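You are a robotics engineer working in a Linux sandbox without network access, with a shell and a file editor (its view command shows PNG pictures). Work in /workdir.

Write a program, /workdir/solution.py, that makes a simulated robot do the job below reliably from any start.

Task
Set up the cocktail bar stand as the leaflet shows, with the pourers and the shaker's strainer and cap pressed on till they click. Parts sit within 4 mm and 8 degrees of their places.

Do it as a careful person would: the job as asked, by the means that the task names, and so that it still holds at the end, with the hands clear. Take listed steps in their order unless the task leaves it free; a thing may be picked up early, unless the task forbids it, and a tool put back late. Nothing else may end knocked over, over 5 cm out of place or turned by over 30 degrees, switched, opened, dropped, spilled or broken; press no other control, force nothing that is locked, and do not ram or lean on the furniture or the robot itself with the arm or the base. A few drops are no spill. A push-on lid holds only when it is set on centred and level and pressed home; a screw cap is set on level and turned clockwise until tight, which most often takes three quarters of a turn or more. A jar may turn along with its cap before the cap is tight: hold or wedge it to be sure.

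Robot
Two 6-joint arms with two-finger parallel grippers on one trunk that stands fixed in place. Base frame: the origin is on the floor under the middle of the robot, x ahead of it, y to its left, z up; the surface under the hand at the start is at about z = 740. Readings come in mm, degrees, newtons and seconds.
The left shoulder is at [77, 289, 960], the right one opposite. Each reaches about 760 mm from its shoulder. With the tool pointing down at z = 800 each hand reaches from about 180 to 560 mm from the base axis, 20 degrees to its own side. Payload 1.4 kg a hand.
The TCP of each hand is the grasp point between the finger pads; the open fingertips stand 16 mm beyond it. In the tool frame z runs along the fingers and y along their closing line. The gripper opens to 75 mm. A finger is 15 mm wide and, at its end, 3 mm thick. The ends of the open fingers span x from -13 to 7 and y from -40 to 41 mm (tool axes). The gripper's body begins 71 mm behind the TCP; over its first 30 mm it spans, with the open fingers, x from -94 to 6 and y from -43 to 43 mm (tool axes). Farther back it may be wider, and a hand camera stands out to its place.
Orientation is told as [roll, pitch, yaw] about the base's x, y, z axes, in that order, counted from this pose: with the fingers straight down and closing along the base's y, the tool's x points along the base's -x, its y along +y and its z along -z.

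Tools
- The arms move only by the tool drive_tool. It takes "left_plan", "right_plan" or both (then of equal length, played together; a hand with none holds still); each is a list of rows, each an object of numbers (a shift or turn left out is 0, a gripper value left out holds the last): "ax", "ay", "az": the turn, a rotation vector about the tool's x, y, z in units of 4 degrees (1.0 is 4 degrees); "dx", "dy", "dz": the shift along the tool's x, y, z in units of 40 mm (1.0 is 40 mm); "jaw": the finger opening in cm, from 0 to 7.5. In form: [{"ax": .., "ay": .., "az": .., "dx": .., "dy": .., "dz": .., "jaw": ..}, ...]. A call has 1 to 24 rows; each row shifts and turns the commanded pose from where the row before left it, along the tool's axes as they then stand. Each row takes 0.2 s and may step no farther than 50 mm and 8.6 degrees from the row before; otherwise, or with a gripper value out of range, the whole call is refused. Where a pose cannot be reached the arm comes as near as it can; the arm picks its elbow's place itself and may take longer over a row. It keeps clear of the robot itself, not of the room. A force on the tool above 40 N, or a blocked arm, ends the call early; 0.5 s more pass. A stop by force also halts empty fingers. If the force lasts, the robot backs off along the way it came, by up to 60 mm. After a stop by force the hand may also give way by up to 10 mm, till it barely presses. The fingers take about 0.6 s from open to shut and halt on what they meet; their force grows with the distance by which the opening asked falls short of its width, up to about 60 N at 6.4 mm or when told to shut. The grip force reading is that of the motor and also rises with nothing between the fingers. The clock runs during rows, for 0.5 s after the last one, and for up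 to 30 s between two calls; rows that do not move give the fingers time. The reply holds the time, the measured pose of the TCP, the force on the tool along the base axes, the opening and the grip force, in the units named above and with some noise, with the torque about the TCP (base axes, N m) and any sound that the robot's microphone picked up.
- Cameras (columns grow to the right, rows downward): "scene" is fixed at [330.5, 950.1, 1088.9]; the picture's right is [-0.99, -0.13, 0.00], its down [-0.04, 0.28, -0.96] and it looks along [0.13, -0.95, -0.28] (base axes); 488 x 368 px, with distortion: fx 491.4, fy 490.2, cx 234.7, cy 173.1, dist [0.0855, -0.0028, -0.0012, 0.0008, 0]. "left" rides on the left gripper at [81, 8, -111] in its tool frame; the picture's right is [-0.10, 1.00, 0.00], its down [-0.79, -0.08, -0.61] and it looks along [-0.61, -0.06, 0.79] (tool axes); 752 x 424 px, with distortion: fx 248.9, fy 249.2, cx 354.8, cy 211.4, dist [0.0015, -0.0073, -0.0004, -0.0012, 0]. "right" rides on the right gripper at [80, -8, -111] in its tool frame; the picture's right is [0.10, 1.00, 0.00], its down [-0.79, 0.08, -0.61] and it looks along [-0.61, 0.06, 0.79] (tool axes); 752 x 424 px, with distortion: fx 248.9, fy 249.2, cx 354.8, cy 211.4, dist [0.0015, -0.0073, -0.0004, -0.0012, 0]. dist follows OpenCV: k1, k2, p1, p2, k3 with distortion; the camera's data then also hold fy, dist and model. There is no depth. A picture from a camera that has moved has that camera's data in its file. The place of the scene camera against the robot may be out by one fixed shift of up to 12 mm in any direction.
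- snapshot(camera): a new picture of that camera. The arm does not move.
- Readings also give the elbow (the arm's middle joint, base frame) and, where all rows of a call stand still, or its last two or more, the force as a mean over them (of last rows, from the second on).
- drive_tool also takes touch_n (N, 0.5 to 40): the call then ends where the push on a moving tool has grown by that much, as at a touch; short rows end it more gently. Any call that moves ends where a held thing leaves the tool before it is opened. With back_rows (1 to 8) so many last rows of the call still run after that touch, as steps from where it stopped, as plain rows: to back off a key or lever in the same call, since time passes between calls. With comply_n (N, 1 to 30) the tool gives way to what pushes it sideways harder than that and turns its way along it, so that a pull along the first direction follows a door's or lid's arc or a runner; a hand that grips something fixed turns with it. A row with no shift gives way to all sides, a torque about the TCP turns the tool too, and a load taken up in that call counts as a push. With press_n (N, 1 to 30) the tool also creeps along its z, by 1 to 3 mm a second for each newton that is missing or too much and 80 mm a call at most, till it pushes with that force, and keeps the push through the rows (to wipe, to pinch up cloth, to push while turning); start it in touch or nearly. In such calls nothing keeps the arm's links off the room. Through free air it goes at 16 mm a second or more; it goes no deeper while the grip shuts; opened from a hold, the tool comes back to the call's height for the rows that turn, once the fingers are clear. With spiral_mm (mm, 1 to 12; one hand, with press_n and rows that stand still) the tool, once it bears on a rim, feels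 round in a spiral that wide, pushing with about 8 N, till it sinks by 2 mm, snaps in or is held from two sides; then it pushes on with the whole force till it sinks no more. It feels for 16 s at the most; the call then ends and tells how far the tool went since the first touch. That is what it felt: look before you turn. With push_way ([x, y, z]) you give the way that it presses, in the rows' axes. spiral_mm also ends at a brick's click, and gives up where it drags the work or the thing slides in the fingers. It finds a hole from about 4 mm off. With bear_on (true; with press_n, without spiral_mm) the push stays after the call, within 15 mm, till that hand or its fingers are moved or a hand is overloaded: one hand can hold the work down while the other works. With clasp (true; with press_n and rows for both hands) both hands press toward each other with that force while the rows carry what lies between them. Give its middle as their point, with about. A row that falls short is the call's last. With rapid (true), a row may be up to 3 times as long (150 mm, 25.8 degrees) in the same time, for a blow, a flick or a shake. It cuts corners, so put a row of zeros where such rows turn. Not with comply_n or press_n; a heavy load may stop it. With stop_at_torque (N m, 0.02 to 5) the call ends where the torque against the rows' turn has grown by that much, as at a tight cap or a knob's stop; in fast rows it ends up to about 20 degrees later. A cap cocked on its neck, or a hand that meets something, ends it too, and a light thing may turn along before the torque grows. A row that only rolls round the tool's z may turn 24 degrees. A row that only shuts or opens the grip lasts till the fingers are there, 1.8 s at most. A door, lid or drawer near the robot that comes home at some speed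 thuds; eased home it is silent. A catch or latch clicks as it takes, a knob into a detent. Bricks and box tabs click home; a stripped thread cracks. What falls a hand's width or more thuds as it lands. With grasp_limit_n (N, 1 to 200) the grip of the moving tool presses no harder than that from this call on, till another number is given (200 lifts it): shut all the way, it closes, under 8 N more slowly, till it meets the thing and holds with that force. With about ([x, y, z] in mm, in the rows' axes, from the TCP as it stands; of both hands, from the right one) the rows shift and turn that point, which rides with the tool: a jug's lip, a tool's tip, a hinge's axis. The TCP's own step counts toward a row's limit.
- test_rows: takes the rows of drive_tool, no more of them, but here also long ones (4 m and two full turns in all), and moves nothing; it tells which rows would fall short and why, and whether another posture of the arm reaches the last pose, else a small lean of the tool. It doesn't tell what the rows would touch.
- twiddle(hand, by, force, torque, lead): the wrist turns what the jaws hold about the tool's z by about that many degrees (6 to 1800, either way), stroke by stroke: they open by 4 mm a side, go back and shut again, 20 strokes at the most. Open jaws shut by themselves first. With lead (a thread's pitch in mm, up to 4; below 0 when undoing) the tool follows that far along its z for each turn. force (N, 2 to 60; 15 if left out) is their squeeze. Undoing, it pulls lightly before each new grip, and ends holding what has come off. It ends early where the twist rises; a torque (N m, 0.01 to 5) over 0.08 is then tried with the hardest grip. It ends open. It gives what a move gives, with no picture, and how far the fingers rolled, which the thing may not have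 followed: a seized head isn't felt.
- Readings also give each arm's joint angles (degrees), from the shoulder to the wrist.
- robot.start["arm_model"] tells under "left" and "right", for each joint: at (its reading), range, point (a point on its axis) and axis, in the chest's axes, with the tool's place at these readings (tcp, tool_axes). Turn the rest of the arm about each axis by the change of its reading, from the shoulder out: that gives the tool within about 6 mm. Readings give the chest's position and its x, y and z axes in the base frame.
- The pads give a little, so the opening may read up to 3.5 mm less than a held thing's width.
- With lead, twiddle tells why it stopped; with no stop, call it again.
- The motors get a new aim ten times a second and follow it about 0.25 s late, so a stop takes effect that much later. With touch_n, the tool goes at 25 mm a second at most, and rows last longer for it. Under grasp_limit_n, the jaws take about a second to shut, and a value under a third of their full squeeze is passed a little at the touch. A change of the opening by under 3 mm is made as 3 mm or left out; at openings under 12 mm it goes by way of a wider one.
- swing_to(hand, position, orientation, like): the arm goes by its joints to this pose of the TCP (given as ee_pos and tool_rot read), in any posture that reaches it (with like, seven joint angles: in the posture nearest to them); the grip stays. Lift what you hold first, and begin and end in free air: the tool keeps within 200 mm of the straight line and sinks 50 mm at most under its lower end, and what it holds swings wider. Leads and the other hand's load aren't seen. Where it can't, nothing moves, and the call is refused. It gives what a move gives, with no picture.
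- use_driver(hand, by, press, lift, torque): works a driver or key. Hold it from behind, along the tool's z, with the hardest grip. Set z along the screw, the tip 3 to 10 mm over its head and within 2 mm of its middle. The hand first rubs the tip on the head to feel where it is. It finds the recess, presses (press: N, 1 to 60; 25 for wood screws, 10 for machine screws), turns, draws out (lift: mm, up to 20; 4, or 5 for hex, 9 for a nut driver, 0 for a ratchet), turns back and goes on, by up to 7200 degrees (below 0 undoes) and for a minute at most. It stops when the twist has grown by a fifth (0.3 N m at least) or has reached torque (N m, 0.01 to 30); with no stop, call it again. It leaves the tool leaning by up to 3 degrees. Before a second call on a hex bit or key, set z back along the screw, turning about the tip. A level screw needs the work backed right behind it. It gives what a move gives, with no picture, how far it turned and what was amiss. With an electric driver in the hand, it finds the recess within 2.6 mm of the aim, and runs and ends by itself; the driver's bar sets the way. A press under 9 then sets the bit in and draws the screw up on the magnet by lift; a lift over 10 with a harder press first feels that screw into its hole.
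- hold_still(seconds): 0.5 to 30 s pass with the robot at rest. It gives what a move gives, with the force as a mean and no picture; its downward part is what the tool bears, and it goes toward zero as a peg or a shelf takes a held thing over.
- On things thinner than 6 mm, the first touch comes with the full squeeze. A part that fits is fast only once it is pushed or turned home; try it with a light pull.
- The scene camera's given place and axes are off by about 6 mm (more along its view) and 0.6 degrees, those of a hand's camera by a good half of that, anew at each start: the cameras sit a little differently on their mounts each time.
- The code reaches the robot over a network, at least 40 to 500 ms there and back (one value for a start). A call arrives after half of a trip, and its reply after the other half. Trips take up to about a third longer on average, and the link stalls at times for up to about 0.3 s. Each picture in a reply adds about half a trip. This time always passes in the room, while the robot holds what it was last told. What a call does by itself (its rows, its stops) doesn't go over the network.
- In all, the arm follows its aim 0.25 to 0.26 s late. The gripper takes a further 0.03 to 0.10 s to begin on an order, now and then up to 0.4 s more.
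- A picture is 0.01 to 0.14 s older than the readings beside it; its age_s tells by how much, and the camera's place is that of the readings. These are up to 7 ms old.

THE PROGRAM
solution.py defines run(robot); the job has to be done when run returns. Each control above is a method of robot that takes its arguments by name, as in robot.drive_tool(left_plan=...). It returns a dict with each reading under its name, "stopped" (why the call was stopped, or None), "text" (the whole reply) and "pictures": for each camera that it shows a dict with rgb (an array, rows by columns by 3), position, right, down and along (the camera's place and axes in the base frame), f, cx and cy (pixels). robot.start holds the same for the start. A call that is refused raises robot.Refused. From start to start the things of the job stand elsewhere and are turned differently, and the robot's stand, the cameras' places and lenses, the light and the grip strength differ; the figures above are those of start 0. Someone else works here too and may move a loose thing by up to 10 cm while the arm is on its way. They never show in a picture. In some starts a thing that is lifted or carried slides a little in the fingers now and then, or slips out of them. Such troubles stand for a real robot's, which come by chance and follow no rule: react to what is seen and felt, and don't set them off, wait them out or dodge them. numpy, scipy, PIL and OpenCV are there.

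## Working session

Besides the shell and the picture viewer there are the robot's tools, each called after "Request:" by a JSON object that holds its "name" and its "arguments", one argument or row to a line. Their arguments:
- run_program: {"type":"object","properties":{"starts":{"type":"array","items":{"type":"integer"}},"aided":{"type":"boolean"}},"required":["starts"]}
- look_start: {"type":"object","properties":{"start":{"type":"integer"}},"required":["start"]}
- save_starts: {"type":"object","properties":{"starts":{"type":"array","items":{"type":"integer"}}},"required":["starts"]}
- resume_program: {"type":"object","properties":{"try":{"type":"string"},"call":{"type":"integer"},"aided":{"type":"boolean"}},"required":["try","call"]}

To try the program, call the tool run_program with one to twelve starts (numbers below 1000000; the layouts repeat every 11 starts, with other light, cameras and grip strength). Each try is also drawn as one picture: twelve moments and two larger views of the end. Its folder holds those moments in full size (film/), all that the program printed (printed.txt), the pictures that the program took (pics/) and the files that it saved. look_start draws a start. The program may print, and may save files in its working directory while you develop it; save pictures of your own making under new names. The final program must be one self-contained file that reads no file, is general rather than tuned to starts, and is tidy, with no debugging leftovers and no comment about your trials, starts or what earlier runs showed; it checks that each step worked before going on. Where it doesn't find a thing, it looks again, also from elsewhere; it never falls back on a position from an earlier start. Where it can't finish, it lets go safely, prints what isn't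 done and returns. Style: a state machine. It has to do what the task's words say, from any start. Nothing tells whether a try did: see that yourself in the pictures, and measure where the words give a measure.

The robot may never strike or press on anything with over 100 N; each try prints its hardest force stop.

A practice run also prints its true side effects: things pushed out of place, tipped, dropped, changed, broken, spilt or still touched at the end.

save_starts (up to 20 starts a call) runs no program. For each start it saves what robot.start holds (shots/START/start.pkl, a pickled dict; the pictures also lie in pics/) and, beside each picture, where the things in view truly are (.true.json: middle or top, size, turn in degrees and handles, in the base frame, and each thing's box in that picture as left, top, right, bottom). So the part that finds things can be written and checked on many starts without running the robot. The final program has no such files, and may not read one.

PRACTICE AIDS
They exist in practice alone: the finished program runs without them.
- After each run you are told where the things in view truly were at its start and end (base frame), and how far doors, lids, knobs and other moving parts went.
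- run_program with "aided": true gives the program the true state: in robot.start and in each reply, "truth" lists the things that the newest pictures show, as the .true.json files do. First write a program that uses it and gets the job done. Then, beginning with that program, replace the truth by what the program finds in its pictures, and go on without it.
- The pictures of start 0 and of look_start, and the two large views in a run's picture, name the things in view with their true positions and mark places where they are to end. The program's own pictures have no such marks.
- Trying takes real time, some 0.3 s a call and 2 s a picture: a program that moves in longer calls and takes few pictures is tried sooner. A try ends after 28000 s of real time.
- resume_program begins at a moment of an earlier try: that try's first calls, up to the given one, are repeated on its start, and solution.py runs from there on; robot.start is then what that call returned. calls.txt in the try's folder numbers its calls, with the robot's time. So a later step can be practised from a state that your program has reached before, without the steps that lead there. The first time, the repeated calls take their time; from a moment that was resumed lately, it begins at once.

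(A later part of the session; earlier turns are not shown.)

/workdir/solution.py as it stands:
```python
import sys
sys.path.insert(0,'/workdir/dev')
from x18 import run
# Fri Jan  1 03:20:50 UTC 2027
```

```bash
cd /workdir; cp dev/final_v1.py solution.py; rm -rf runs/059*/views runs/059*/cps; du -sh runs; cd dev; cp -r src src_bak12; cat src/l_machine.py
```

```text
4.4G	runs


# ---------------------------------------------------------------- the state machine

class Job:
    """Each state is a method that does one thing, checks it, and names the next state."""

    PATIENCE = 9
    LABEL_TOLERANCE = np.radians(4)
    AIMS_OFF = (0, 0, 1, -1, 0, 2, -2, 1, -1, 0, 3, -3)

    def __init__(self, robot):
        self.world = World(robot)
        self.setbacks, self.twists = dict.fromkeys([None, *STEPS], 0), dict.fromkeys(STEPS, 0)
        self.step = self.part = self.route = self.arm = self.grip = self.axes = self.spot = self.place = self.vouched = None
        self.after_grasp, self.in_hand, self.attempts, self.clicks = None, False, 0, {}
        self.to_fetch, self.cleared, self.doubted, self.askew, self.tried, self.reviews = [], [], [], [], [], 0
        self.early = self.misjudged = self.disturbed = False

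    # ------------------------------------------------------------ deciding what to do

    def survey(self):
        self.world.survey(min(20 * self.setbacks[None], 40))
        self.to_fetch = [part for part in self.world.parts if walled_in(self.world, part)]
        return self.choose

    def is_done(self, step):
        part = self.world.seated(step.name)
        return part is not None and part.done

    def can_try(self, step):
        return self.setbacks[step.name] < self.PATIENCE and (step.base is None or self.is_done(STEPS[step.base]))

    def choose(self):
        self.early = bool(self.to_fetch)
        for parts, state in ((self.to_fetch, self.plan_fetch), (self.doubted, self.make_sure), (self.askew, self.plan_straighten)):
            if parts:
                self.part = parts.pop()
                self.step = next(step for step in STEPS.values() if step.kind is self.part.kind and self.part.seat in (None, step.name))
                return state
        self.part, self.step = None, next((step for step in STEPS.values() if not self.is_done(step) and self.can_try(step)), None)
        if self.step is None:
            return self.review if self.disturbed and self.reviews < 4 else self.finish
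        if self.world.lost:
            return self.search
        self.part = self.world.seated(self.step.name)
        return self.plan if self.part is None else self.plan_press if self.step.base else self.check_label

    def search(self):
        self.world.search(*self.world.lost.pop())
        return self.choose

    def plan(self):
        world, step = self.world, self.step
        parts = [part for part in world.parts if part.kind is step.kind and not part.seat]
        if not parts:
            world.lost.append((step.kind, None))
            self.setbacks[step.name] += 2
            raise Trouble('the part was not found')
        if step.kind.shape is BOTTLE:
            parts[0].body = sight_label(world, parts[0])
        plans = []
        for staged in (False, True):
            for part in parts:
                if not staged or min(plan[0] for plan in plans) > 16:
                    route = routes(world, step, part, staged)
                    plans.append((*route.first_pick(present_spot(part), self.noise(), self.tried), route, part))
        cost, self.arm, self.grip, spin, self.route, self.part = min(plans, key=lambda plan: plan[0])
        say(step.name, 'cost', round(cost, 1), self.arm.side, 'axis', self.grip.held.axis, 'at', self.part.body.middle)  #dbg
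        if cost > 45:
            self.to_fetch = [part for part in in_the_way(world, self.part) if part.kind not in self.cleared][:1]
            self.cleared += [part.kind for part in self.to_fetch]
        return self.choose if self.to_fetch else self.start_grasp(cost, spin, self.lift)

    def any_route(self):
        route = routes(self.world, self.step, self.part, True)
        return route.stop_short() if self.early else route

    def plan_fetch(self):
        """Put a part down in the open before its turn: one that would be walled in later, or one that is in the way."""
        self.route = self.any_route()
        cost, self.arm, self.grip, spin = self.route.first_pick(present_spot(self.part), 0, self.tried)
        say('fetch', self.part.kind.name, 'cost', round(cost, 1), self.arm.side, 'axis', self.grip.held.axis, 'at', self.part.body.middle)  #dbg
        return self.start_grasp(cost, spin, self.lift)

    def noise(self):
        """After a setback, chance has a say in the plan, so that a way that failed is not simply repeated."""
        return 1.5 * self.setbacks[self.step.name]

    def plan_in_seat(self, goal, after_grasp):
        """Choose a grip on a seated part that also suits it as the body `goal`."""
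        self.route = Route(self.world.arms, SEATED_GRIPS[goal.shape], [Spot(goal)], self.world.obstacles(self.part))
        cost, self.arm, self.grip, spin = self.route.first_pick(Spot(self.part.body), self.noise(), self.tried)
        say('  regrip cost', round(cost, 1), self.arm.side, 'axis', self.grip.held.axis)  #dbg
        return self.start_grasp(cost, spin, after_grasp)

    def plan_press(self):
        self.part.done = self.world.clicks() > self.clicks[self.step.name]
        return self.choose if self.part.done else self.plan_in_seat(self.part.body, self.press)

    def plan_straighten(self):
        self.place = Body(self.part.kind.shape, seat_of(self.world, self.step).body.foot, UP, self.part.body.front)
        return self.plan_in_seat(self.place, self.twist)

    def start_grasp(self, cost, spin, after_grasp):
        if not np.isfinite(cost):
            raise Trouble('no arm can take the part')
        self.axes, self.after_grasp, self.spot = self.grip.poses(self.part.body, spin)[1], after_grasp, None
        self.tried.append(self.axes)
        return self.approach

    # ------------------------------------------------------------ picking up

    def approach(self):
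        world, part = self.world, self.part
        tcp, axes = nearest_pose(self.grip, part.body, self.axes)
        tcp = tcp + way_out(part.body, axes) + hover_height(part.body, self.grip, axes) * UP
        world.travel(self.arm, tcp, axes, jaw=self.grip.opening)
        view = self.arm.look()
        body = spot_check(world, part, view, 9 + self.setbacks[self.step.name])
        if body is None and part is not self.vouched and in_sight(view, part.body.edges(view.eye)[0], world.solids(part)).mean() > .3:
            raise Trouble('the part is not where it was')
        part.body, self.vouched = body or part.body, None
        return self.grasp

    def grasp(self):
        arm, grip, body = self.arm, self.grip, self.part.body
        tcp, axes = nearest_pose(grip, body, self.axes)
        self.disturbed, aside = True, way_out(body, axes)
        arm.slide(tcp + aside + (hover_height(body, grip, axes) - 12) * UP, axes, 4)
        if arm.pose[0][2] > tcp[2] + 30:
            arm.feel_down(tcp + aside + 18 * UP, axes)
        arm.line_up(tcp, axes, PADS, 3, (1.2, 1.2, 2.5, .025, .025, .04), 5, 6)
        arm.sink(PADS, (tcp + axes @ PADS)[2] - 2.5 * grip.rough)
        say('  at grip', *perr(arm, tcp, axes, PADS))  #dbg
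        short = (arm.place_of(PADS) - tcp - axes @ PADS)[2]
        if short > (10 if body.lies else 5):
            raise Blocked('the hand did not get down to the part')
        # Fingertips that stop short of a lying part rest on its floor, so it lies higher than was thought.
        body = body.moved(shift=max(short - 4, 0) * body.lies * UP)
        arm.set_jaw(0)
        say('  closed', arm.opening, round(grip.width, 1))  #dbg
        closed_well = max(grip.width - 6, grip.width / 2 - 1.5) < arm.opening < grip.width + 4
        odd_width = abs(arm.opening + 1 - grip.width) > 3 if body.lies else self.part.kind in self.world.strayed and not closed_well
        if odd_width and body.shape in (TIN, JIGGER) and arm.opening > 25 and not self.part.seat:
            self.part.body = body.end_for_end()
            raise Trouble('the part is the other way round')
        if not closed_well:
            raise Trouble('the fingers did not close on the part')
        held = grip.held if grip.rough else body.seen_from(*arm.pose)
        off_centre = held.middle[1] if abs(held.axis[1]) > .9 else held.at((PADS - held.foot) @ held.axis)[1]
        self.grip, self.in_hand, self.tried = grip.holding(held.moved(shift=[0, -off_centre, 0])), True, []
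        return self.after_grasp

    def look_in_hand(self, hanging):
        view = self.arm.look()
        if self.step.entry is not PIN:
            held = refit_held(self.world, self.part, self.grip.held, view, hanging * (1.15 if self.misjudged else 1.5))
            say('   held', held.foot - self.grip.held.foot, ang(held.axes @ self.grip.held.axes.T), truth(self.part.kind, held.carried(*self.arm.pose)))  #dbg
            keep(view, ('held_' if hanging else 'try_') + self.part.kind.name, held=held, was=self.grip.held, mount=self.arm.calibration.mount[self.arm.side])  #dbg
            self.grip = self.grip.holding(held)
        return view

    def lift(self):
        """Raise the part straight up. Out of a hole it goes by short, checked steps, since it would jam if it tilted."""
        arm, foot, rise = self.arm, self.grip.held.foot, present_spot(self.part).rise + 5
        tcp, axes = arm.pose
        aside = way_out(self.part.body, axes)
        if aside.any():
            tcp = tcp + aside
            arm.slide(tcp + 4 * UP, axes, 4, free=False)

        def risen():
            return (arm.place_of(foot) - tcp - axes @ foot)[2]

        for _ in range(20):
            if risen() > rise - 15 or rise < 20:
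                break
            arm.settle(tcp + (risen() + 8) * UP, axes, foot, (2., 2., 3., .015, .015, .08), 1, give=.06)
            say('    rise', *perr(arm, tcp, axes, foot))  #dbg
        else:
            self.in_hand = False
            raise Trouble('the part sticks in its hole')
        arm.lift(rise - risen(), 5)
        with contextlib.suppress(OutOfReach):
            arm.settle(tcp + rise * UP, axes, foot, (15, 15, 8, .2, .2, .2), 3, give=.06)
        say('  risen', *perr(arm, tcp, axes, foot))  #dbg
        self.look_in_hand(True)
        return self.carry

    # ------------------------------------------------------------ putting in

    def go_over(self, cost, spot, spin):
        say('  put cost', round(cost, 1), spot.body.foot, spot.body.axis)  #dbg
        if not np.isfinite(cost):
            raise Trouble('there is no spot for the part in this grip')
        self.spot, self.attempts, self.misjudged, self.clicks[self.step.name] = spot, 0, False, self.world.clicks()
        tcp, self.axes = self.grip.poses(spot.body, spin)
        self.world.travel(self.arm, tcp + spot.rise * UP, self.axes, self.part, self.grip.held)
        return self.set_down if not spot.depth else self.sight_tip if self.step.entry is PIN else self.insert

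    def carry(self):
        return self.go_over(*self.route.next_put(self.arm, self.grip, self.noise()))

    def put_away(self):
        """Free the hand on the table. A part that can't stand is set on its foot only if it can't be laid down."""
        spots = table_spots(self.world, self.part, True, True)
        costs = np.array([stance_costs(self.arm, self.grip, spot, self.world.obstacles(self.part))
                          + 30 * (spot.body.lies == spot.body.shape.stands) for spot in spots])
        spot, spin = np.unravel_index(costs.argmin(), costs.shape)
        return self.go_over(costs[spot, spin], spots[spot], SPINS[spin])

    def level_part(self):
        """Turn the tool so that the part, as it now sits in it, is upright, if the arm reaches that."""
        tcp, axes = nearest_pose(self.grip, self.spot.body, self.axes)
        if joint_room(self.arm.joints_for(tcp + [0 * UP, self.spot.rise * UP], np.array([axes] * 2))).min() > 1:
            self.axes = axes

    def along(self):
        """The level direction in which the camera looks, and so tells least."""
        return unit(np.cross(UP, self.axes[:, 1]))

    def sight_place(self, hanging):
        view = self.look_in_hand(hanging)
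        off = self.AIMS_OFF[self.attempts] * self.step.entry.stride * self.along()
        self.place = find_place(self.world, self.part, self.spot, self.grip.held, view).moved(shift=off)
        self.level_part()

    def mouth(self):
        return self.place.at(self.spot.depth)

    def sunk(self):
        """How far the foot is below the socket's mouth."""
        return self.mouth()[2] - self.arm.place_of(self.grip.held.foot)[2]

    def lengthen(self, amount):
        """The part stands out of the fingers by that much more than was thought."""
        self.grip = self.grip.holding(self.grip.held.moved(shift=-amount * self.grip.held.axis))

    def entry_way(self):
        """The way to draw the foot, a new one for each try. A tall part is drawn across, since it would swing between the pads."""
        arm, held, along = self.arm, self.grip.held, self.along()
        tall = (PADS - held.foot) @ held.axis > 60
        first, second = (np.cross(UP, along), along) if tall else (along, np.cross(UP, along))

        def ease(way):
            tcp, axes, _ = self.step.entry.path(held, self.axes, self.mouth(), way)
            joints = arm.joints_for(tcp, axes)
            gaps, _ = clearance(self.world.obstacles(self.part), arm.side, joints, tcp, axes, self.grip.balls)
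            return min(joint_room(joints).min(), 8, gaps.min() + 2.5)

        ways = sorted(((ease(way) + 4 * liked, way) for liked, way in ((1, first), (1, -first), (0, second), (0, -second))
                       if ease(way) > .5), key=lambda choice: -choice[0])
        if not ways:
            raise OutOfReach('there is no room to work the part in')
        return ways[self.attempts % min(len(ways), 2 + self.attempts // 4)][1]

    def insert(self):
        arm, entry = self.arm, self.step.entry
        self.sight_place(True)
        held, way = self.grip.held, self.entry_way()
        tcp, axes, forces = entry.path(held, self.axes, self.mouth(), way)
        start = tcp[0] + held.shape.profile[0, 1] * np.sin(entry.tilt) * UP
        arm.slide(start + 10 * UP, axes[0], 4, pivot=held.foot)
        arm.line_up(start, axes[0], held.foot, 4, (1., 1., 2.5, .03, .03, .05), 6)
        arm.sink(held.foot, self.mouth()[2] - 4.5)
        touch = self.sunk()
        say('  touch', 'way', round(way @ self.along()), (arm.place_of(held.foot) - self.mouth()) @ np.column_stack([way, np.cross(UP, way), UP]))  #dbg
        if touch < -4.5:
            return self.withdraw
        arm.trace(arm.joints_for(tcp - touch * UP, axes), free=False, load=arm.loading(forces, held.foot))
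        self.sight_place(False)
        say('    foot', (arm.place_of(self.grip.held.foot) - self.mouth()) @ np.column_stack([way, np.cross(UP, way), UP]), arm.reply[arm.side + '_contact_force'])  #dbg
        return self.lower if self.sunk() > max(3, min(touch, 4) + 2.2) else self.withdraw

    def sight_tip(self):
        """A pin's tip shows best high over the stand's front edge, where the steel mirrors the light table."""
        world, arm, held, views = self.world, self.arm, self.grip.held, []
        for tcp in tip_stations(world, arm, self.part, held, self.axes):
            with contextlib.suppress(OutOfReach):
                world.travel(arm, tcp, self.axes, self.part, held)
                views.append(arm.look())
        if views:
            self.grip = self.grip.holding(refit_tip(arm, held, views))
            seen = self.grip.held  #dbg
            say('  tip', len(views), seen.foot - held.foot, truth(self.part.kind, seen.carried(*arm.pose)), 'mine', seen.carried(*arm.pose).axis * 57.3)  #dbg
            for view in views: keep(view, 'tip_' + self.part.kind.name, held=seen, was=held, mount=arm.calibration.mount[arm.side])  #dbg
        self.level_part()
        world.travel(arm, self.spot.body.foot + self.spot.rise * UP - self.axes @ self.grip.held.foot, self.axes, self.part, self.grip.held)
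        return self.peck

    def peck(self):
        """Aim the tip at the hole along the shoulder's arc, and dip it in."""
        arm, foot = self.arm, self.grip.held.foot
        for tries in (0, 10, 6, 6):
            self.sight_place(True)
            before = arm.read
            left = arm.line_up(self.mouth() - self.axes @ foot, self.axes, foot, 5, (.6, .6, 2.5, .05, .05, .2), tries)
            if tries and left < 1.3 and np.abs(arm.read - before).max() < .01:
                break
        arm.sink(foot, self.mouth()[2] - 8, 5)
        say('  peck', round(left, 1), (arm.place_of(foot) - self.mouth()) @ np.column_stack([self.along(), self.axes[:, 1], UP]))  #dbg
        return self.lower if self.sunk() > 6 else self.withdraw

    def withdraw(self):
        """Back off for another try. Where the foot came to rest tells how far it stands out of the fingers."""
        self.attempts += 1
        sunk = self.sunk()
        self.misjudged = not -5 < sunk < self.spot.depth + 4
        self.lengthen(.8 * np.clip(-.5 - sunk, -3, 5))
        self.arm.relax()
        self.arm.lift(14 + max(sunk, 0), 4)
        if self.attempts >= (len(self.AIMS_OFF) if self.step.entry is PIN else 7):
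            raise Trouble('the part does not go in')
        return self.sight_tip if self.step.entry is PIN else self.insert

    def lower(self):
        arm, held = self.arm, self.grip.held
        tcp = self.place.foot - self.axes @ held.foot
        arm.trace(arm.line(tcp - 3 * UP, self.axes, 2, held.foot), free=False, load=arm.loading(-self.step.entry.push * UP, held.foot))
        aimed_at = self.mouth()
        self.sight_place(False)
        say('    foot', arm.place_of(self.grip.held.foot) - self.mouth(), arm.reply[arm.side + '_contact_force'])  #dbg
        off = norm((arm.place_of(self.grip.held.foot) - [aimed_at, self.mouth()])[:, :2]).min()
        if off > 9 or not self.step.entry.enough * self.spot.depth < self.sunk() < self.spot.depth + 7:
            return self.withdraw
        self.take_spot()
        return self.release

    def take_spot(self):
        """The part that was held is now in the socket."""
        self.part.body = Body(self.part.kind.shape, self.spot.body.foot, UP, self.grip.held.carried(*self.arm.pose).front)
        if self.spot is self.route.spots[0]:
            self.part.seat = self.step.name
            self.part.done = self.step.base is None and self.part.kind.shape is not BOTTLE

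    def press(self):
        """Push in ever harder pulses till the click. A soft arm that keeps up a hard push counts as blocked."""
        arm, part, step = self.arm, self.part, self.step
        load, part.body = arm.loading(-UP, self.grip.held.foot), seat_of(self.world, step).body
        if part.kind.shape is POURER:
            self.world.seated(step.base).done = False
        places = []
        for force in range(8, 33, 4):
            arm.drive([arm.read + arm.trail[:, 0] + push * load for push in (force, force, force, 8)])
            say('  press', force, arm.place_of(self.grip.held.foot) - part.body.foot, round(arm.reply[arm.side + '_contact_force'][2]))  #dbg
            if self.world.clicks() > self.clicks[step.name]:
                part.done = True
                return self.release
            places.append(arm.place_of(self.grip.held.foot))
            if norm(places[-1] - places[0]) > 9:
                raise Trouble('the fingers slide on the part')
        raise Trouble('the part did not click')

    def set_down(self):
        arm, goal = self.arm, self.spot.body
        self.look_in_hand(True)
        self.level_part()
        tcp = goal.foot - self.axes @ self.grip.held.foot
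        arm.slide(tcp + 5 * UP, self.axes, 3, free=False)
        arm.sink(PADS, (tcp + self.axes @ PADS)[2] - 4, 3)
        body = self.grip.held.carried(*arm.pose)
        self.part.body = Body(body.shape, goal.foot + (body.middle - goal.middle) * [1, 1, 0], goal.axis, body.front)
        say('  set down', body.foot - self.spot.body.foot, body.axis)  #dbg
        return self.release

    def release(self):
        arm = self.arm
        arm.relax()
        self.in_hand = False
        arm.set_jaw(self.grip.opening)
        arm.lift(hover_height(self.part.body, self.grip, arm.pose[1]), 6)
        return self.inspect

    # ------------------------------------------------------------ checking

    def inspect(self):
        """Look at a part that has been let go. One that was stood on the table is found anew if it may not be upright there."""
        body = self.part.body
        unsure = not body.shape.stands or body.shape is CAP and self.part.kind in self.world.strayed
        if unsure and not (body.lies or self.part.seat or self.spot and self.spot.depth):
            self.world.lose(self.part)
            return self.choose
        body = spot_check(self.world, self.part, self.arm.look(), 7)
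        if body is None:
            return self.make_sure
        if not self.part.seat:
            self.part.body = body
        return self.choose

    def make_sure(self):
        """Look at a part in doubt from three sides. That either vouches for its place, corrects it, or gives it up for lost."""
        world, part = self.world, self.part
        views = world.look_closely(part.kind, part.body)
        if len(views) < 2:
            return self.choose
        if part.seat:
            world.follow_stand(views)
        score, body = confirm(views, part.kind, part.body, world.solids(part))
        say('  make sure', round(score, 2), body.middle - part.body.middle, truth(part.kind, body))  #dbg
        off = norm(body.middle - part.body.middle)
        if (not score or off > 16) if part.seat else (score < min(.28 + .04 * self.setbacks[self.step.name], .5) or off > 24):
            world.lose(part)
            self.part = None
            raise Trouble('the part is lost')
        self.vouched = part if off < 7 else None
        if not part.seat or self.step.base and not part.done:
            part.body = body
        return self.choose

    def check_label(self):
        part = self.part
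        seen = sight_label(self.world, part)
        part.body = Body(BOTTLE, seat_of(self.world, self.step).body.foot, UP, seen.front)
        error = wrap(self.world.stand.yaw - np.arctan2(*-seen.front[1::-1]))
        say('  label error', np.degrees(error).round(1), truth(part.kind, seen), 'stand', np.degrees(self.world.calibration.state[2]).round(1))  #dbg
        part.done = abs(error) < self.LABEL_TOLERANCE
        if part.done:
            return self.choose
        self.twists[self.step.name] += 1
        if self.twists[self.step.name] > 15:
            raise Trouble('the label does not come to the front')
        self.place = part.body.moved(turn(np.clip(error, -.7, .7) * UP), 0, part.body.foot)
        return self.plan_in_seat(self.place, self.twist)

    def twist(self):
        """Turn a seated part to face as `place` does. It is raised a little, which also frees one that is wedged askew."""
        arm, foot = self.arm, self.grip.held.foot
        tcp, axes = self.grip.poses(Body(self.part.kind.shape, arm.place_of(foot), UP, self.place.front), np.eye(3))
        self.part.body = self.place
        arm.slide(tcp + 3 * UP, axes, 4, free=False, pivot=foot)
        arm.settle(tcp + 2 * UP, axes, PADS, (2, 2, 2.5, .04, .04, .015), 4)
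        return self.release

    def review(self):
        """Look the whole stand over for parts that are missing or askew. The first time, each label is checked again."""
        world, parts = self.world, [part for part in self.world.parts if part.seat]
        self.reviews, self.disturbed = self.reviews + 1, False
        tops = np.array([part.body.at(part.kind.heights[-1]) for part in parts])
        views = parts and world.look_at(tops, 5, distances=(190, 270), height=110)
        if not views:
            return self.finish
        world.follow_stand(views)
        squared, offsets = [view for view in views if square_up(world, view)], {}
        for part in parts:
            step = STEPS[part.seat]
            part.body = Body(part.kind.shape, seat_of(world, step).body.foot, UP, part.body.front)
            score, body = confirm(squared, part.kind, part.body, world.solids(part))
            say('  review', part.seat, round(score, 2), body.middle - part.body.middle, truth(part.kind, part.body))  #dbg
            offsets[part.seat] = norm((body.middle - part.body.middle)[:2])
            if score < .6 and not step.base:
                self.doubted.append(part)
            part.done &= self.reviews > 1 or part.kind.shape is not BOTTLE
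        self.askew = [part for part in parts if STEPS[part.seat].entry is WELL and part not in self.doubted
                      and all(offsets.get(name, np.inf) > 4 for name in stack_on(part.seat))]
        return self.choose

    # ------------------------------------------------------------ mending and ending

    def note(self, trouble):
        name = self.step and self.step.name
        print(f'{name or "the stand"}: {trouble}')
        self.setbacks[name] += 1
        if self.setbacks[name] > self.PATIENCE + 6:
            return self.report
        if isinstance(trouble, Blocked):
            self.doubted += [part for part in self.world.could_be_at(self.world.active.pose[0]) if part not in (self.part, *self.doubted)]
        if self.step:
            return self.recover
        return self.choose if self.world.parts else self.survey

    def recover(self):
        arm, part = self.arm, self.part
        if part is None:
            return self.choose
        if self.in_hand:
            return self.release if part.seat else self.try_again if arm.opening > self.grip.width / 2 else self.after_slip
        if arm is self.world.active:
            self.back_off()
        return self.make_sure

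    def back_off(self):
        arm, body = self.arm, self.part.body
        arm.relax()
        arm.set_jaw(max(arm.opening, self.grip.opening))
        arm.lift(min(body.at([0, body.shape.length])[:, 2].max() + 50 - arm.pose[0][2], 70), 6)

    def try_again(self):
        """The part is still in the hand: try anew, every other time by way of the table."""
        arm, setbacks = self.arm, self.setbacks[self.step.name]
        arm.relax()
        if setbacks > self.PATIENCE + 3:
            arm.sink(self.grip.held.foot, TABLE, 8)
            self.part.body = self.grip.held.carried(*arm.pose)
            return self.release
        arm.lift(min(TABLE + 150 - arm.place_of(self.grip.held.foot)[2], 35), 5)
        self.look_in_hand(True)
        self.route = self.any_route()
        return self.carry if self.can_try(self.step) and (setbacks % 2 or self.step.entry is PIN) else self.put_away

    def after_slip(self):
        """The part has left the hand. Right over a socket it may have fallen in."""
        part, spot = self.part, self.spot
        part.body, self.in_hand = self.grip.held.carried(*self.arm.pose), False
        fell_in = spot and spot.depth and spot.body.shape is part.kind.shape and norm((part.body.foot - spot.body.foot)[:2]) < 12
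        if fell_in:
            self.take_spot()
        else:
            self.world.lose(part)
        self.back_off()
        return self.make_sure if fell_in else self.choose

    def finish(self):
        self.world.park()
        return self.report

    def report(self):
        undone = [name for name, step in STEPS.items() if not self.is_done(step)]
        print('Not done: ' + ', '.join(undone) if undone else 'The stand is set up.')


def run(robot):
    job = Job(robot)
    state = job.survey
    while state:
        try:
            state = state()
        except (Trouble, robot.Refused, ValueError, IndexError, cv2.error) as trouble:
            state = job.note(trouble)
```

```bash
cd /workdir/dev; cat src/i_world.py
```

```text
# ---------------------------------------------------------------- what the robot knows of the table

# Tool poses of the left arm (x, y, z, yaw, lean), high above all parts; the right arm's are their mirror images.
PARK = (230, 540, 990, 20, 10)
FIRST_LOOKS = [(420, 520, 960, -20, 12), (560, 230, 965, -25, 25), (440, 300, 950, -75, 0), (440, 120, 960, -10, 12),
               (400, 40, 960, 45, 20), (270, 60, 970, -20, 0), (330, 200, 990, -20, 35), (280, 300, 950, -60, -10)]
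OPEN_HAND = hand_balls(75)


def own_pose(side, x, y, z, yaw, lean):
    return np.array([x, SIGN[side] * y, z], float), tool_axes(SIGN[side] * np.radians(yaw), np.radians(lean))


class Part:
    """A part that has been found. `seat` names the step whose place it has taken, and `done` says that it needs no more."""

    def __init__(self, kind, body):
        self.kind, self.body, self.seat, self.done = kind, body, None, False


class World:
    def __init__(self, robot):
        self.stand = Board(STAND_SIZE, STAND_HOLES, STAND_RINGS)
        self.calibration = Calibration(robot.start, self.stand)
        self.arms = [Arm(robot, side, self.calibration) for side in SIGN]
        self.fixtures, self.parts, self.lost, self.strayed, self.lenses = [], [], [], set(), {}
        self.rack = self.leaflet = self.active = self.area = None

    def solids(self, but=None):
        return self.fixtures + [part.body for part in self.parts if part is not but]

    def seated(self, name):
        return next((part for part in self.parts if part.seat == name), None)

    def obstacles(self, but=None):
        return self.solids(but) + [PLATFORM, TRUNK, *ARM_POSTS]

    def clicks(self):
        return sum(arm.clicks for arm in self.arms)

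    def use(self, arm):
        """Only one arm is over the table at a time."""
        if self.active not in (None, arm):
            self.park()
        self.active = arm

    def park(self):
        self.travel(self.active, *own_pose(self.active.side, *PARK), jaw=75)

    def travel(self, arm, tcp, axes, part=None, held=None, jaw=None):
        """Go to a pose by a clear way. `held` is `part` in the tool's frame."""
        self.use(arm)
        if arm.rows > 100:
            with contextlib.suppress(arm.robot.Refused):
                arm.rest()
        balls = hand_balls(min(arm.opening, jaw or 75))
        if held is not None:
            balls = np.vstack([balls, held.balls()])
        solids = self.obstacles(part)
        rise = self.safe_rise(arm, tcp, axes, solids, balls)
        corners = find_path(arm, arm.joints_for(tcp + rise * UP, axes), solids, balls, held)
        arm.follow(corners, 40 if held is None else 24, jaw)
        if rise:
            arm.feel_down(tcp, axes)

    def safe_rise(self, arm, tcp, axes, solids, balls):
        """How far over a pose the hand is clear of any part that may have been put there meanwhile, as far as the arm reaches."""
        if self.stand.under(tcp) or norm((tcp - arm.pose[0])[:2]) < 40:
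            return 0
        rises = np.arange(0, max(TABLE + TIN.length + 16 - (tcp + balls[:, :3] @ axes.T)[:, 2].min(), 1), 8)
        tcp, axes = tcp + rises[:, None] * UP, np.array([axes] * len(rises))
        joints = arm.joints_for(tcp, axes)
        room = np.minimum(joint_room(joints), clearance(solids, arm.side, joints, tcp, axes, balls)[0])
        return rises[np.minimum.accumulate(room) > min(room[0], 3) - .5].max(initial=0)

    # ------------------------------------------------------------ looking

    def fit_stand(self, view, but=None, held=None):
        """How the stand, with the parts that are seated on it, lies in a view."""
        riders = [part.body for part in self.parts if part.seat and part is not but]
        others = [solid for solid in self.solids(but)[1:] if solid not in riders]
        if held is not None:
            others.append(held.carried(*self.calibration.tool(view.side, view.joints)))
        return self.calibration.fit_stand(view, riders, others)

    def move_stand(self, x, y, yaw):
        origin, axes = self.stand.origin, self.stand.axes
        self.stand.put(x, y, yaw)
        for part in self.parts:
            if part.seat:
                part.body = part.body.moved(self.stand.axes @ axes.T, self.stand.origin - origin, origin)

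    def follow_stand(self, views, but=None, held=None):
        """Move the stand, with its parts, if the views show it clearly better elsewhere. Tells whether they do."""
        def fits():
            return np.array([np.r_[twist, found] for twist, _, found in (self.fit_stand(view, but, held) for view in views)])

        origin, level, yaw = self.stand.origin, self.stand.origin[2], self.stand.yaw
        before, grid = fits()[:, 6].mean(), floor_grid([(middle - 300, middle + 300) for middle in origin[:2]])
        self.move_stand(*place_board(Board(STAND_SIZE, STAND_HOLES, STAND_RINGS), grid, overhead(views, grid, [(level, None)])[level, None],
                                     norm((grid - origin)[..., :2]) < 120, yaw + np.radians(np.arange(-21, 22, 1.5))))
        rough = fits()
        twist = np.average(rough[:, :6], axis=0, weights=rough[:, 6] ** 3 + 1e-9)
        self.move_stand(*(self.stand.origin + twist[3:])[:2], self.stand.yaw + twist[2])
        distance = norm(self.stand.origin - origin) + 150 * abs(self.stand.yaw - yaw)
        moved = fits()[:, 6].mean() > max(1.2 * before + .06, .24) and distance > 6
        say('    follow stand', moved, round(before, 2), fits()[:, 6].mean().round(2), self.stand.origin - origin, round(57.3 * (self.stand.yaw - yaw), 1))  #dbg
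        if not moved:
            self.move_stand(*origin[:2], yaw)
        return moved

    def viewpoints(self, targets, count, earlier=(), distances=(190, 280), height=30, sides=None):
        """Arms and tool poses that together show the target points best, given the earlier views."""
        choices = []
        for arm in self.arms:
            aim = targets[RNG.integers(len(targets), size=1500)]
            yaw = np.arctan2(*(aim - arm_base(arm.side)).T[1::-1]) + RNG.uniform(-1.9, 1.9, len(aim))
            axes = tool_axes(yaw, RNG.uniform(-.2, .8, len(aim)))
            eye = aim - RNG.uniform(*distances, (len(aim), 1)) * (axes @ unit(np.array([-.27, 0, 1])))
            place, mount = self.calibration.mount[arm.side]
            tcp = eye - axes @ place
            joints = arm.joints_for(tcp, axes)
            good = np.flatnonzero((joint_room(joints) > 4) & (tcp[:, 2] > TABLE + height) & (sides is None or sides(eye)))[:250]
            gaps, heights = clearance(self.obstacles(), arm.side, joints[good], tcp[good], axes[good], OPEN_HAND)
            good = good[(gaps > 30) & (heights > height)]
            good = good[~hidden_by(self.solids(), eye[good], aim[good] + 32 * unit(eye - aim)[good])]
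            for k in good:
                lens = self.lenses[arm.side]
                lens.eye, lens.axes = eye[k], axes[k] @ mount
                choices.append((arm, tcp[k], axes[k], eye[k], view_weight(lens, targets)))
        if not choices:
            return []
        eyes, weights = np.array([choice[3] for choice in choices]), np.array([choice[4] for choice in choices])
        cover = sum((view_weight(view, targets) for view in earlier), np.full(len(targets), .5))
        worth, chosen = np.array([1 + .2 * (choice[0] is self.active) for choice in choices]), []
        for _ in range(count):
            best = (worth * (1 / cover - 1 / (cover + weights)).sum(1)).argmax()
            chosen.append(choices[best][:3])
            cover = cover + weights[best]
            worth *= np.minimum(norm(eyes - eyes[best]) / 120, 1)
        return sorted(chosen, key=lambda choice: (choice[0] is not self.active, choice[0].side, choice[1][1] * -SIGN[choice[0].side]))

    def look_at(self, targets, count, **options):
        views = []
        for arm, tcp, axes in self.viewpoints(targets, count, **options):
            with contextlib.suppress(OutOfReach):
                self.travel(arm, tcp, axes, jaw=75)
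                views.append(arm.look())
        return views

    def calibrate(self, views):
        """Learn from each view that shows the stand, beginning with those that show it best."""
        def shown(view):
            points = self.stand.edges(view.eye)[0]
            return (view.shows(points) / norm(points - view.eye)).sum()

        rest = sorted(views, key=shown, reverse=True)
        for _ in range(2):
            for view in list(rest):
                self.calibration.pose_view(view)
                twist, information, found = self.fit_stand(view)
                if found > .4:
                    self.calibration.add(view, twist, information)
                    self.calibration.update(3 if len(self.calibration.sightings[view.side]) < 3 else 1)
                    rest.remove(view)
                view.cache.clear()
        self.calibration.update()
        for view in views:
            self.calibration.pose_view(view)

    def survey(self, scatter):
        """Learn the arms' errors, and find the stand, the rack, the leaflet and the parts."""
        views = []
        self.use(self.arms[1])
        for arm in self.arms:
            arm.rest()
        for arm in self.arms:
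            for pose in FIRST_LOOKS + scatter * RNG.uniform(-1, 1, np.shape(FIRST_LOOKS)) * [1, 2, 0, .5, .2]:
                self.travel(arm, *own_pose(arm.side, *pose), jaw=75)
                views.append(arm.look())
            self.calibration.fit_mount(views[-len(FIRST_LOOKS):])
            for view in views[-len(FIRST_LOOKS):]:
                view.mask_hand(*self.calibration.mount[arm.side])
                self.calibration.pose_view(view)
            self.lenses[arm.side] = copy.copy(views[-1])
        self.calibration.guess_stand(views)
        self.calibrate(views)
        if min(map(len, self.calibration.sightings.values())) < 3:
            raise Trouble('the stand was not found')
        self.rack, self.leaflet = find_rack(views, self.stand), find_leaflet(views, self.stand)
        self.fixtures = [self.stand, self.rack, self.leaflet, *find_bystanders(views, self.stand)]
        x, y, _ = self.stand.origin
        self.area = (x - 330, 800), (y - 620, y + 620)
        more = self.look_at(self.free_cells(self.area, 24), 14, earlier=views, distances=(280, 350), height=165)
        self.calibrate(more)
        self.find([Posture(kind, kind.lies) for kind in KINDS.values()], views + more, self.area, 1.5, .33)
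        self.lost = [(kind, None) for kind in KINDS.values() if self.missing(kind)]

    def lose(self, part):
        """The part is not where it was thought to be."""
        self.parts.remove(part)
        self.lost.append((part.kind, part.body.middle))
        self.strayed.add(part.kind)

    def could_be_at(self, place):
        """The loose parts that may have been moved from the table to this place."""
        return [part for part in self.parts if not part.seat and part.kind.floor == TABLE
                and part.body.upright and norm((part.body.middle - place)[:2]) < 170]

    def search(self, kind, near):
        """Look for a missing part, however it rests: near where it last was, and then all over the table."""
        areas, views, missing = [(self.area, 14, .33)], [], self.missing(kind)
        if near is not None:
            areas[:0] = [(near[:2, None] + [-reach, reach], count, proof) for reach, count, proof in ((130, 5, .72), (270, 7, .6))]
        postures = [Posture(kind, lying, board, .9 if kind in self.strayed else .4)
                    for board in (None, self.stand, self.rack) for lying in (False, True)
                    if lying or kind.shape.stands or not (board or kind.lies)]
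        if kind in self.strayed and kind.shape.stands_on_head:
            postures += [Posture(kind, False, board, .9, on_head=True) for board in (None, self.stand)]
        for area, count, proof in areas:
            cells = self.free_cells(area, 24)
            if len(cells) and self.missing(kind) >= max(missing, 1):
                height = 165 if kind.floor > TABLE else 110
                views += self.look_at(cells, count, earlier=views, distances=(height + 90, height + 170), height=height)
                for view in views[-count:]: keep(view, 'search_' + kind.name, area=area)  #dbg
                self.find(postures, views, area, np.inf, proof)

    def free_cells(self, area, step):
        """Points just over the table in front of the leaflet."""
        cells = np.mgrid[slice(*area[0], step), slice(*area[1], step), TABLE + 15:TABLE + 16].reshape(3, -1).T
        reach = np.min([norm(cells - arm_base(side)) for side in SIGN], axis=0)
        return cells[(reach < 740) & (self.leaflet.local(cells)[:, 2] > 10 - 200 * (np.abs(self.leaflet.local(cells)[:, 1]) > 220))]

    def missing(self, kind):
        return kind.count - sum(part.kind is kind for part in self.parts)

    def has_room(self, kind, body, overlap=3):
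        """Whether a part can be there without being inside something else. The leaflet's pale border mimics a lying stirrer."""
        balls, (_, sideways, ahead) = body.balls()[:, :3], self.leaflet.local(body.middle)
        solids = [solid for solid in self.solids() if body.lies or kind.floor == TABLE or solid is not self.rack]
        return ((ahead > 28 * (kind.shape is STIRRER) or abs(sideways) > 220) and balls[:, 2].min() > TABLE - 12
                and all(solid.distance(balls).min() > -overlap and body.distance(solid.middle) > 0 for solid in solids))

    def look_closely(self, kind, body):
        views, heights = [], np.linspace(0, kind.shape.length, 3) if body.lies else kind.heights[-1:]
        for distances in ((180, 270), (260, 400)):
            if len(views) < 3:
                views += self.look_at(body.at(heights), 3 - len(views), distances=distances, height=110)
        return views

    def find(self, postures, views, area, trusted, proof):
        """Add the missing parts that the views show. One that scores less than `trusted` must score `proof` in close views."""
        candidates, refuted = find_parts(views, postures, area, self.solids()), []
        while candidates:
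            score, kind, body = candidates.pop(0)
            if score < .35 or not self.missing(kind) or refuted.count(kind) > 2 or not self.has_room(kind, body):
                continue
            say('  candidate', kind.name, body.middle, body.axis, round(score, 2), truth(kind, body))  #dbg
            if score < trusted:
                reach = kind.shape.length / 2 + 10
                rivals = [other for other in candidates if other[1] is kind and norm(other[2].middle - body.middle) < reach]
                candidates = [other for other in candidates if not any(other is rival for rival in rivals)]
                close = self.look_closely(kind, body)
                bodies = [body] + [other[2] for other in rivals[:8] if other[0] > .6 * score and self.has_room(*other[1:])]
                bodies += other_ways(body) if (body.lies or kind in self.strayed) and not kind.lies else []
                # The cap's outline is much the same either way up, so on its head it has to fit clearly better.
                score, body = max((confirm(close, kind, body, self.solids()) for body in bodies),
                                  key=lambda fit: fit[0] * (.89 if fit[1].on_head else 1))
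                say('  confirmed', round(score, 2), body.middle, body.axis, truth(kind, body))  #dbg
            if score > proof and self.has_room(kind, body, 12 if score > .72 else 3):
                self.parts.append(Part(kind, find_label(views, body, self.solids()) if kind.shape is BOTTLE else body))
            else:
                refuted.append(kind)
```

```bash
cd /workdir/dev; cat src/e_find.py; ls ../runs | tail -12; ls ../runs/059_start303 | head -20
```

```text
# ---------------------------------------------------------------- finding the parts

CELL = 3


def view_weight(view, points):
    return view.shows(points) * np.minimum(300 / norm(points - view.eye), 1.3) ** 2


def floor_grid(area):
    """Points over ((x0, x1), (y0, y1)); x grows with the column and y with the row."""
    return np.mgrid[area[0][0]:area[0][1]:CELL, area[1][0]:area[1][1]:CELL, 0:1][..., 0].T.astype(np.float32)


def overhead(views, grid, wanted):
    """Maps of the grid, averaged over the views. `wanted` holds (level, colour); without colour it is the edges."""
    totals, weights = dict.fromkeys(wanted, 0.), {level: .3 for level, _ in wanted}
    for view in views:
        for level in weights:
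            points = grid + np.float32(level * UP)
            pixels, weight = view.project(points), np.float32(view_weight(view, points))[..., None]
            weights[level] = weights[level] + weight
            for colour in {colour for at, colour in wanted if at == level}:
                image = sample(view.likeness(colour), pixels) if colour else edge_field(sample(view.contrast(), pixels))
                totals[level, colour] = totals[level, colour] + weight * image
        view.cache.clear()
    return {key: total / weights[key[0]] for key, total in totals.items()}


def match_outline(field, points, ways):
    """How well level edges, given about their origin, fit an overhead edge map at each cell."""
    reach = int(np.abs(points[:, :2]).max() / CELL) + 2
    kernel = np.zeros((2 * reach + 1, 2 * reach + 1, 2), np.float32)
    column, row = (points[:, :2] / CELL).round().astype(int).T + reach
    np.add.at(kernel, (row, column), -doubled(ways) / len(points))
    return sum(cv2.filter2D(cv2.GaussianBlur(field[..., k], (0, 0), .6), -1, kernel[..., k]) for k in (0, 1))


def best_cell(grid, score_at, settings):
    """The x, y and setting with the highest score."""
    scores = np.array([score_at(setting) for setting in settings])
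    k, row, column = np.unravel_index(scores.argmax(), scores.shape)
    return *grid[row, column, :2], settings[k]


def place_board(board, grid, edges, weight, yaws):
    """The x, y and yaw with which a board, given at the origin, best fits an overhead edge map."""
    points, ways = board.edges(UP)
    return best_cell(grid, lambda yaw: weight * match_outline(edges, points @ turn(-yaw * UP), ways @ turn(-yaw * UP)), yaws)


def find_rack(views, stand):
    rack = Board(RACK_SIZE, RACK_HOLES)
    grid, level = floor_grid(((250, 800), (-700, 700))), TABLE + rack.thickness
    maps = overhead(views, grid, [(level, None), (level, 'pine')])
    pine = cv2.blur(maps[level, 'pine'], (25, 25)) * (stand.distance(grid + level * UP) > 35)
    return rack.put(*place_board(rack, grid, maps[level, None], pine ** .5, np.radians(np.arange(-60, 61, 1.5))))


def find_leaflet(views, stand):
    """The leaflet leans back behind the stand; its foot is where the table ends and paper begins."""
    grid = floor_grid(((stand.origin[0] + 50, 1000), (-700, 700)))
    paper = overhead(views, grid, [(TABLE, 'paper')])[TABLE, 'paper']
    patch = floor_grid(((-240, 241), (-240, 241)))

    def score_at(yaw):
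        back, left = np.moveaxis(patch @ turn(yaw * UP), -1, 0)[:2]
        inside = (back > 0) & (np.abs(left) < LEAFLET_SIZE[1] / 2)
        return cv2.filter2D(paper, -1, np.float32((2. * inside - 1) * (np.abs(back) < 20) * (np.abs(left) < 235)))

    x, y, yaw = best_cell(grid, score_at, np.radians(np.arange(-30, 31, 2)))
    leaflet = Board(LEAFLET_SIZE, {})
    leaflet.axes = turn(yaw * UP) @ turn([0, LEAFLET_LEAN - np.pi / 2, 0])
    leaflet.origin = [x, y, TABLE] + leaflet.axes[:, 0] * leaflet.half[0]
    return leaflet


def find_bystanders(views, stand):
    """The low round things near the table's two ends, each as a drum that covers it."""
    drums = []
    for side in (-1, 1):
        grid = floor_grid(((300, 800), sorted(stand.origin[1] + side * np.array([380, 680]))))
        edges = overhead(views, grid, [(TABLE + 18, None)])[TABLE + 18, None]
        out = heading(np.linspace(0, 2 * np.pi, 160, endpoint=False))
        x, y, radius = best_cell(grid, lambda radius: match_outline(edges, radius * out, np.cross(UP, out)), np.arange(44, 66, 2))
        drums.append(Body(Shape([(0, radius + 3), (30, radius + 3)]), [x, y, TABLE]))
    return drums


class Posture:
    """A way in which a kind of part may rest: on the table or in the rack, or else on top of `board`."""

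    def __init__(self, kind, lying, board=None, likelihood=1., on_head=False):
        self.kind, self.board, self.floor = kind, board, board.origin[2] if board else TABLE if lying else kind.floor
        self.likelihood = 1. if lying == kind.lies and not (board or on_head) else likelihood
        self.slim = lying and kind.floor == RACK_FLOOR
        yaws = np.arange(0, 360 if lying else 1, 6 if self.slim else 15)
        self.bodies = [kind.resting(lying, self.floor, yaw) for yaw in np.radians(yaws)]
        self.bodies = [body.end_for_end() for body in self.bodies] if on_head else self.bodies
        self.heights, self.rim = kind.heights, 0 if lying else kind.rim
        if on_head and kind.rim:
            self.heights, self.rim = (0,), kind.shape.profile[0, 1]
        self.levels = [round(z / 2) * 2 for z in self.bodies[0].at(self.heights)[:, 2]]
        self.lowest_seen = TABLE + RACK_SIZE[2] - 4 if self.floor == RACK_FLOOR else self.floor - 5

    def bodies_at(self, spot, boards):
        """The ways to rest at a spot. A slim part is swung about its head, so that it may be propped on a board's edge."""
        for body in self.bodies:
            body = body.moved(shift=spot)
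            if self.slim:
                top = self.kind.heights[-1]
                head, heights = body.at(top), np.linspace(1, top - 12, 24)
                swings = turn(np.radians(np.arange(-16, 50, 2))[:, None] * unit(np.cross(UP, body.axis)))
                points = head + (heights - top)[:, None] * (swings @ body.axis)[:, None]
                gaps = np.min([points[..., 2] - TABLE] + [board.distance(points) for board in boards], axis=0)
                clear = (gaps > body.shape.radius_at(heights) - 1.5).all(1)
                body = body.moved(swings[clear.argmax()], 0, head) if clear.any() else body
            yield body


def likely_spots(views, postures, area, solids):
    """For each posture the places where the views agree on the part's colour and on its rim."""
    grid, spots = floor_grid(area), {}
    wanted = [(level, posture.kind.colour) for posture in postures for level in posture.levels]
    maps = overhead(views, grid, wanted + [(posture.levels[-1], None) for posture in postures if posture.rim])
    for posture in postures:
        kind = posture.kind
        colour = np.mean([maps[level, kind.colour] for level in posture.levels], axis=0)
        score = cv2.GaussianBlur(colour, (0, 0), .3 + kind.shape.radius / 10)
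        if posture.rim:
            out = heading(np.linspace(0, 2 * np.pi, 90, endpoint=False))
            score = (.3 + score) * match_outline(maps[posture.levels[-1], None], posture.rim * out, np.cross(UP, out))
        else:
            score = score - .8 * cv2.GaussianBlur(colour, (0, 0), 3 + kind.shape.radius / 2)
        for solid in solids:
            score *= solid.distance(grid + (posture.lowest_seen + 17) * UP) > 5
        if posture.board:
            score *= posture.board.under(grid)
        peaks = (score == cv2.dilate(score, np.ones((9, 9)))) & (score > .02)
        spots[posture] = grid[peaks][np.argsort(-score[peaks])[:5 + 2 * kind.count]]
    return spots


def find_parts(views, postures, area, solids):
    """Candidates (score, kind, body), best first, from colour and outline in several views. A sure one scores 1."""
    trials = [(posture, body) for posture, spots in likely_spots(views, postures, area, solids).items()
              for spot in spots for body in posture.bodies_at(spot, [solid for solid in solids if isinstance(solid, Board)])]
    if not trials:
        return []
    shifts = np.mgrid[-8:8.1:2, -8:8.1:2, 0:1].reshape(3, -1).T
    closeness = np.array([view_weight(view, np.array([body.at(posture.heights[-1]) for posture, body in trials]))
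                          for view in views])
    closeness *= closeness >= np.sort(closeness, axis=0)[-min(6, len(views))]
    totals, weights = np.zeros((len(trials), len(shifts))), np.full(len(trials), .4)
    for view, close in zip(views, closeness):
        for k in np.flatnonzero(close):
            posture, body = trials[k]
            kind, (points, ways) = posture.kind, body.edges(view.eye)
            seen = view.shows(points) & (points[:, 2] > posture.lowest_seen)
            if seen.sum() > 10:
                weight = close[k] * seen.mean()
                pixels = view.project(points[seen]) + (view.project(body.middle + shifts) - view.project(body.middle))[:, None]
                outline = dot(sample(view.edge_field(1.5), pixels), doubled(view.normals(points[seen], ways[seen]))).mean(1)
                colour = sample(view.likeness(kind.colour), view.project(body.at(posture.heights) + shifts[:, None])).mean((1, 2))
                totals[k] += weight * outline.clip(0) * (.3 + colour) / kind.sure
                weights[k] += weight
        view.cache.clear()
    return sorted(((score.max() * posture.likelihood, posture.kind, body.moved(shift=shifts[score.argmax()]))
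                   for score, (posture, body) in zip(totals / weights[:, None], trials)), key=lambda found: -found[0])


def find_label(views, bottle, solids, trust=0.):
    """The bottle, facing the way in which its side is paler than the glass above and below. `trust` is that in its old front."""
    angles = np.radians(np.arange(360))
    out = heading(angles) @ bottle.axes.T
    label, glass = (bottle.at(heights)[:, None] + bottle.shape.radius * out for heights in (LABEL_HEIGHTS, GLASS_HEIGHTS))
    votes, weights, points = 0., .05, label[::6]
    for view in views:
        weight = view_weight(view, points) * (dot(out, unit(view.eye - points)) - .2).clip(0) ** 2
        weight[weight > 0] *= ~hidden_by(solids, view.eye, points[weight > 0], 3)
        inside, outside = (np.log(sample(view.rgb, view.project(rows))[..., 2] / view.wood[2] + .05) for rows in (label, glass))
        votes += weight.min(0) * np.tanh(4 * (np.percentile(inside, 65, axis=0) - np.median(outside, axis=0) - .55))
        weights += weight.min(0)
    cover = np.tanh((LABEL_REACH - np.abs(wrap(angles[:, None] - angles))) / .05)
    score = cover @ (votes / weights) + .02 * np.cos(angles[:, None] - angles) @ (1 / (1 + weights)) + trust * np.cos(angles)
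    return Body(bottle.shape, bottle.foot, bottle.axis, out[score.argmax()])


def fit_body(view, body, spread, pivot, hidden, blurs=(3, 2, 1.2)):
    """Fit a part's outline in one view. Gives the body, what the view tells of its pose, and the share found."""
    def edges(rotation, shift):
        points, ways = body.moved(rotation, shift, pivot).edges(view.eye)
        good = view.shows(points)
        good[good] = ~hidden(points[good])
        return points[good], ways[good]

    twist, information, found = fit_edges(view, edges, pivot, spread, blurs)
    return body.twisted(twist, pivot), information, found


def spread_along(axes, turns, shifts):
    """A covariance of turn and shift, from their sizes along the columns of `axes`."""
    both = np.kron(np.eye(2), axes)
    return both @ np.diag(np.r_[turns, shifts] ** 2) @ both.T


def resting_spread(body, loose=1.):
    """How far a resting part may be from where it is thought to be."""
    turns = [.02 * loose, .02 * loose, .15] if body.lies else [.004, .004, .001] if body.shape.stands else [.03, .03, .001]
    return spread_along(np.eye(3), np.multiply(turns, loose), [4 * loose, 4 * loose, .7 * loose ** (1 + body.lies)])


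def in_sight(view, points, solids):
    return view.shows(points) & ~hidden_by(solids, view.eye, points)


def glint(view, centre):
    """How much brighter the highlight on a steel ball is than what surrounds the ball, as a logarithm."""
    side, (radius, angle) = unit(np.cross(UP, view.eye - centre)), np.mgrid[0:14:.7, 0:2 * np.pi:.2]
    points = centre + radius[..., None] * heading(angle)[..., :2] @ [side, unit(np.cross(view.eye - centre, side))]
    blue = sample(view.rgb, view.project(points))[..., 2] / view.wood[2] + .1
    return np.log(np.percentile(blue[radius < 7], 97) / np.percentile(blue[radius > 10], 80))


def sight(view, kind, body, solids, spread):
    """A resting part in a close view: its body, the doubt that is left, and how well it shows (0 if it doesn't)."""
    pivot = body.at(kind.heights[-1])
    seen, information, _ = fit_body(view, body, spread, pivot, lambda points: hidden_by(solids, view.eye, points), (4, 3, 2, 1.2))
    points, ways = seen.edges(view.eye)
    good, shift = in_sight(view, points, solids), (seen.at(kind.heights[-1]) - pivot)[:2]
    if good.sum() < 8 or shift @ np.linalg.solve(spread[3:5, 3:5], shift) > 3.5 ** 2:
        say('    sight none', good.sum(), shift)  #dbg
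        return body, spread, 0.
    outline = dot(sample(view.edge_field(1.2), view.project(points[good])), doubled(view.normals(points[good], ways[good])))
    score = outline.sum() / max(good.sum(), len(good) / 3)
    if kind.shape is STIRRER:
        # Any straight edge mimics the rod, so the ball has to show too.
        ball = norm(points[good] - seen.at(kind.heights[-1])) < 9
        score = min(score, outline[ball].sum() / max(ball.sum(), 8))
        score *= np.clip(glint(view, seen.at(kind.heights[-1])) / .6, 0, 1.4) if body.lies else 1
    score *= np.clip(view.colour_fill(seen, kind.colour, .4) / .4, 0, 1)
    say('    sight', seen.middle - body.middle, ang(seen.axes @ body.axes.T), round(score, 2), truth(kind, seen))  #dbg
    keep(view, 'sight_' + kind.name, body=seen, was=body, solids=solids)  #dbg
    return seen, np.linalg.inv(np.linalg.inv(spread) + information), score * (score > .09)


def other_ways(body):
    """A fallen part may also lie farther along, or end for end; a slim one also with its other end propped up."""
    if not body.lies:
        return [body.end_for_end()] * body.shape.stands_on_head
    along = body.shape.length * unit(body.axis * [1, 1, 0])
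    flips = [0 * UP, UP] + ([unit(np.cross(UP, along))] if body.shape.length > 8 * body.shape.radius else [])
    return [body.moved(turn(np.pi * flip), share * along, body.middle) for flip in flips for share in np.arange(-2, 3) / 8]


def confirm(views, kind, body, solids):
    """Fit a part in each view, within what the ones before allow. Gives how well they show it (0 unless two do) and its body."""
    def fit(order, loose):
        now, spread, scores = body, resting_spread(body, loose), []
        for view in order:
            seen, left, score = sight(view, kind, now, solids, spread)
            if score:
                now, spread = seen, left + np.diag([.004] * 3 + [2., 2., 1.5]) ** 2
                scores.append(score)
        return sum(scores) * (len(scores) > 1), now

    return max((fit(views[k:] + views[:k], loose) for k in range(max(len(views), 1)) for loose in (1, 2)), key=lambda fit: fit[0])
057_start303
057_start304
058_start300
058_start301
058_start302
058_start303
059_start300
059_start301
059_start302
059_start303
059_start304
059_start305
calls.txt
film
film.png
pics
printed.txt
solution.py
truthlog.pkl
```

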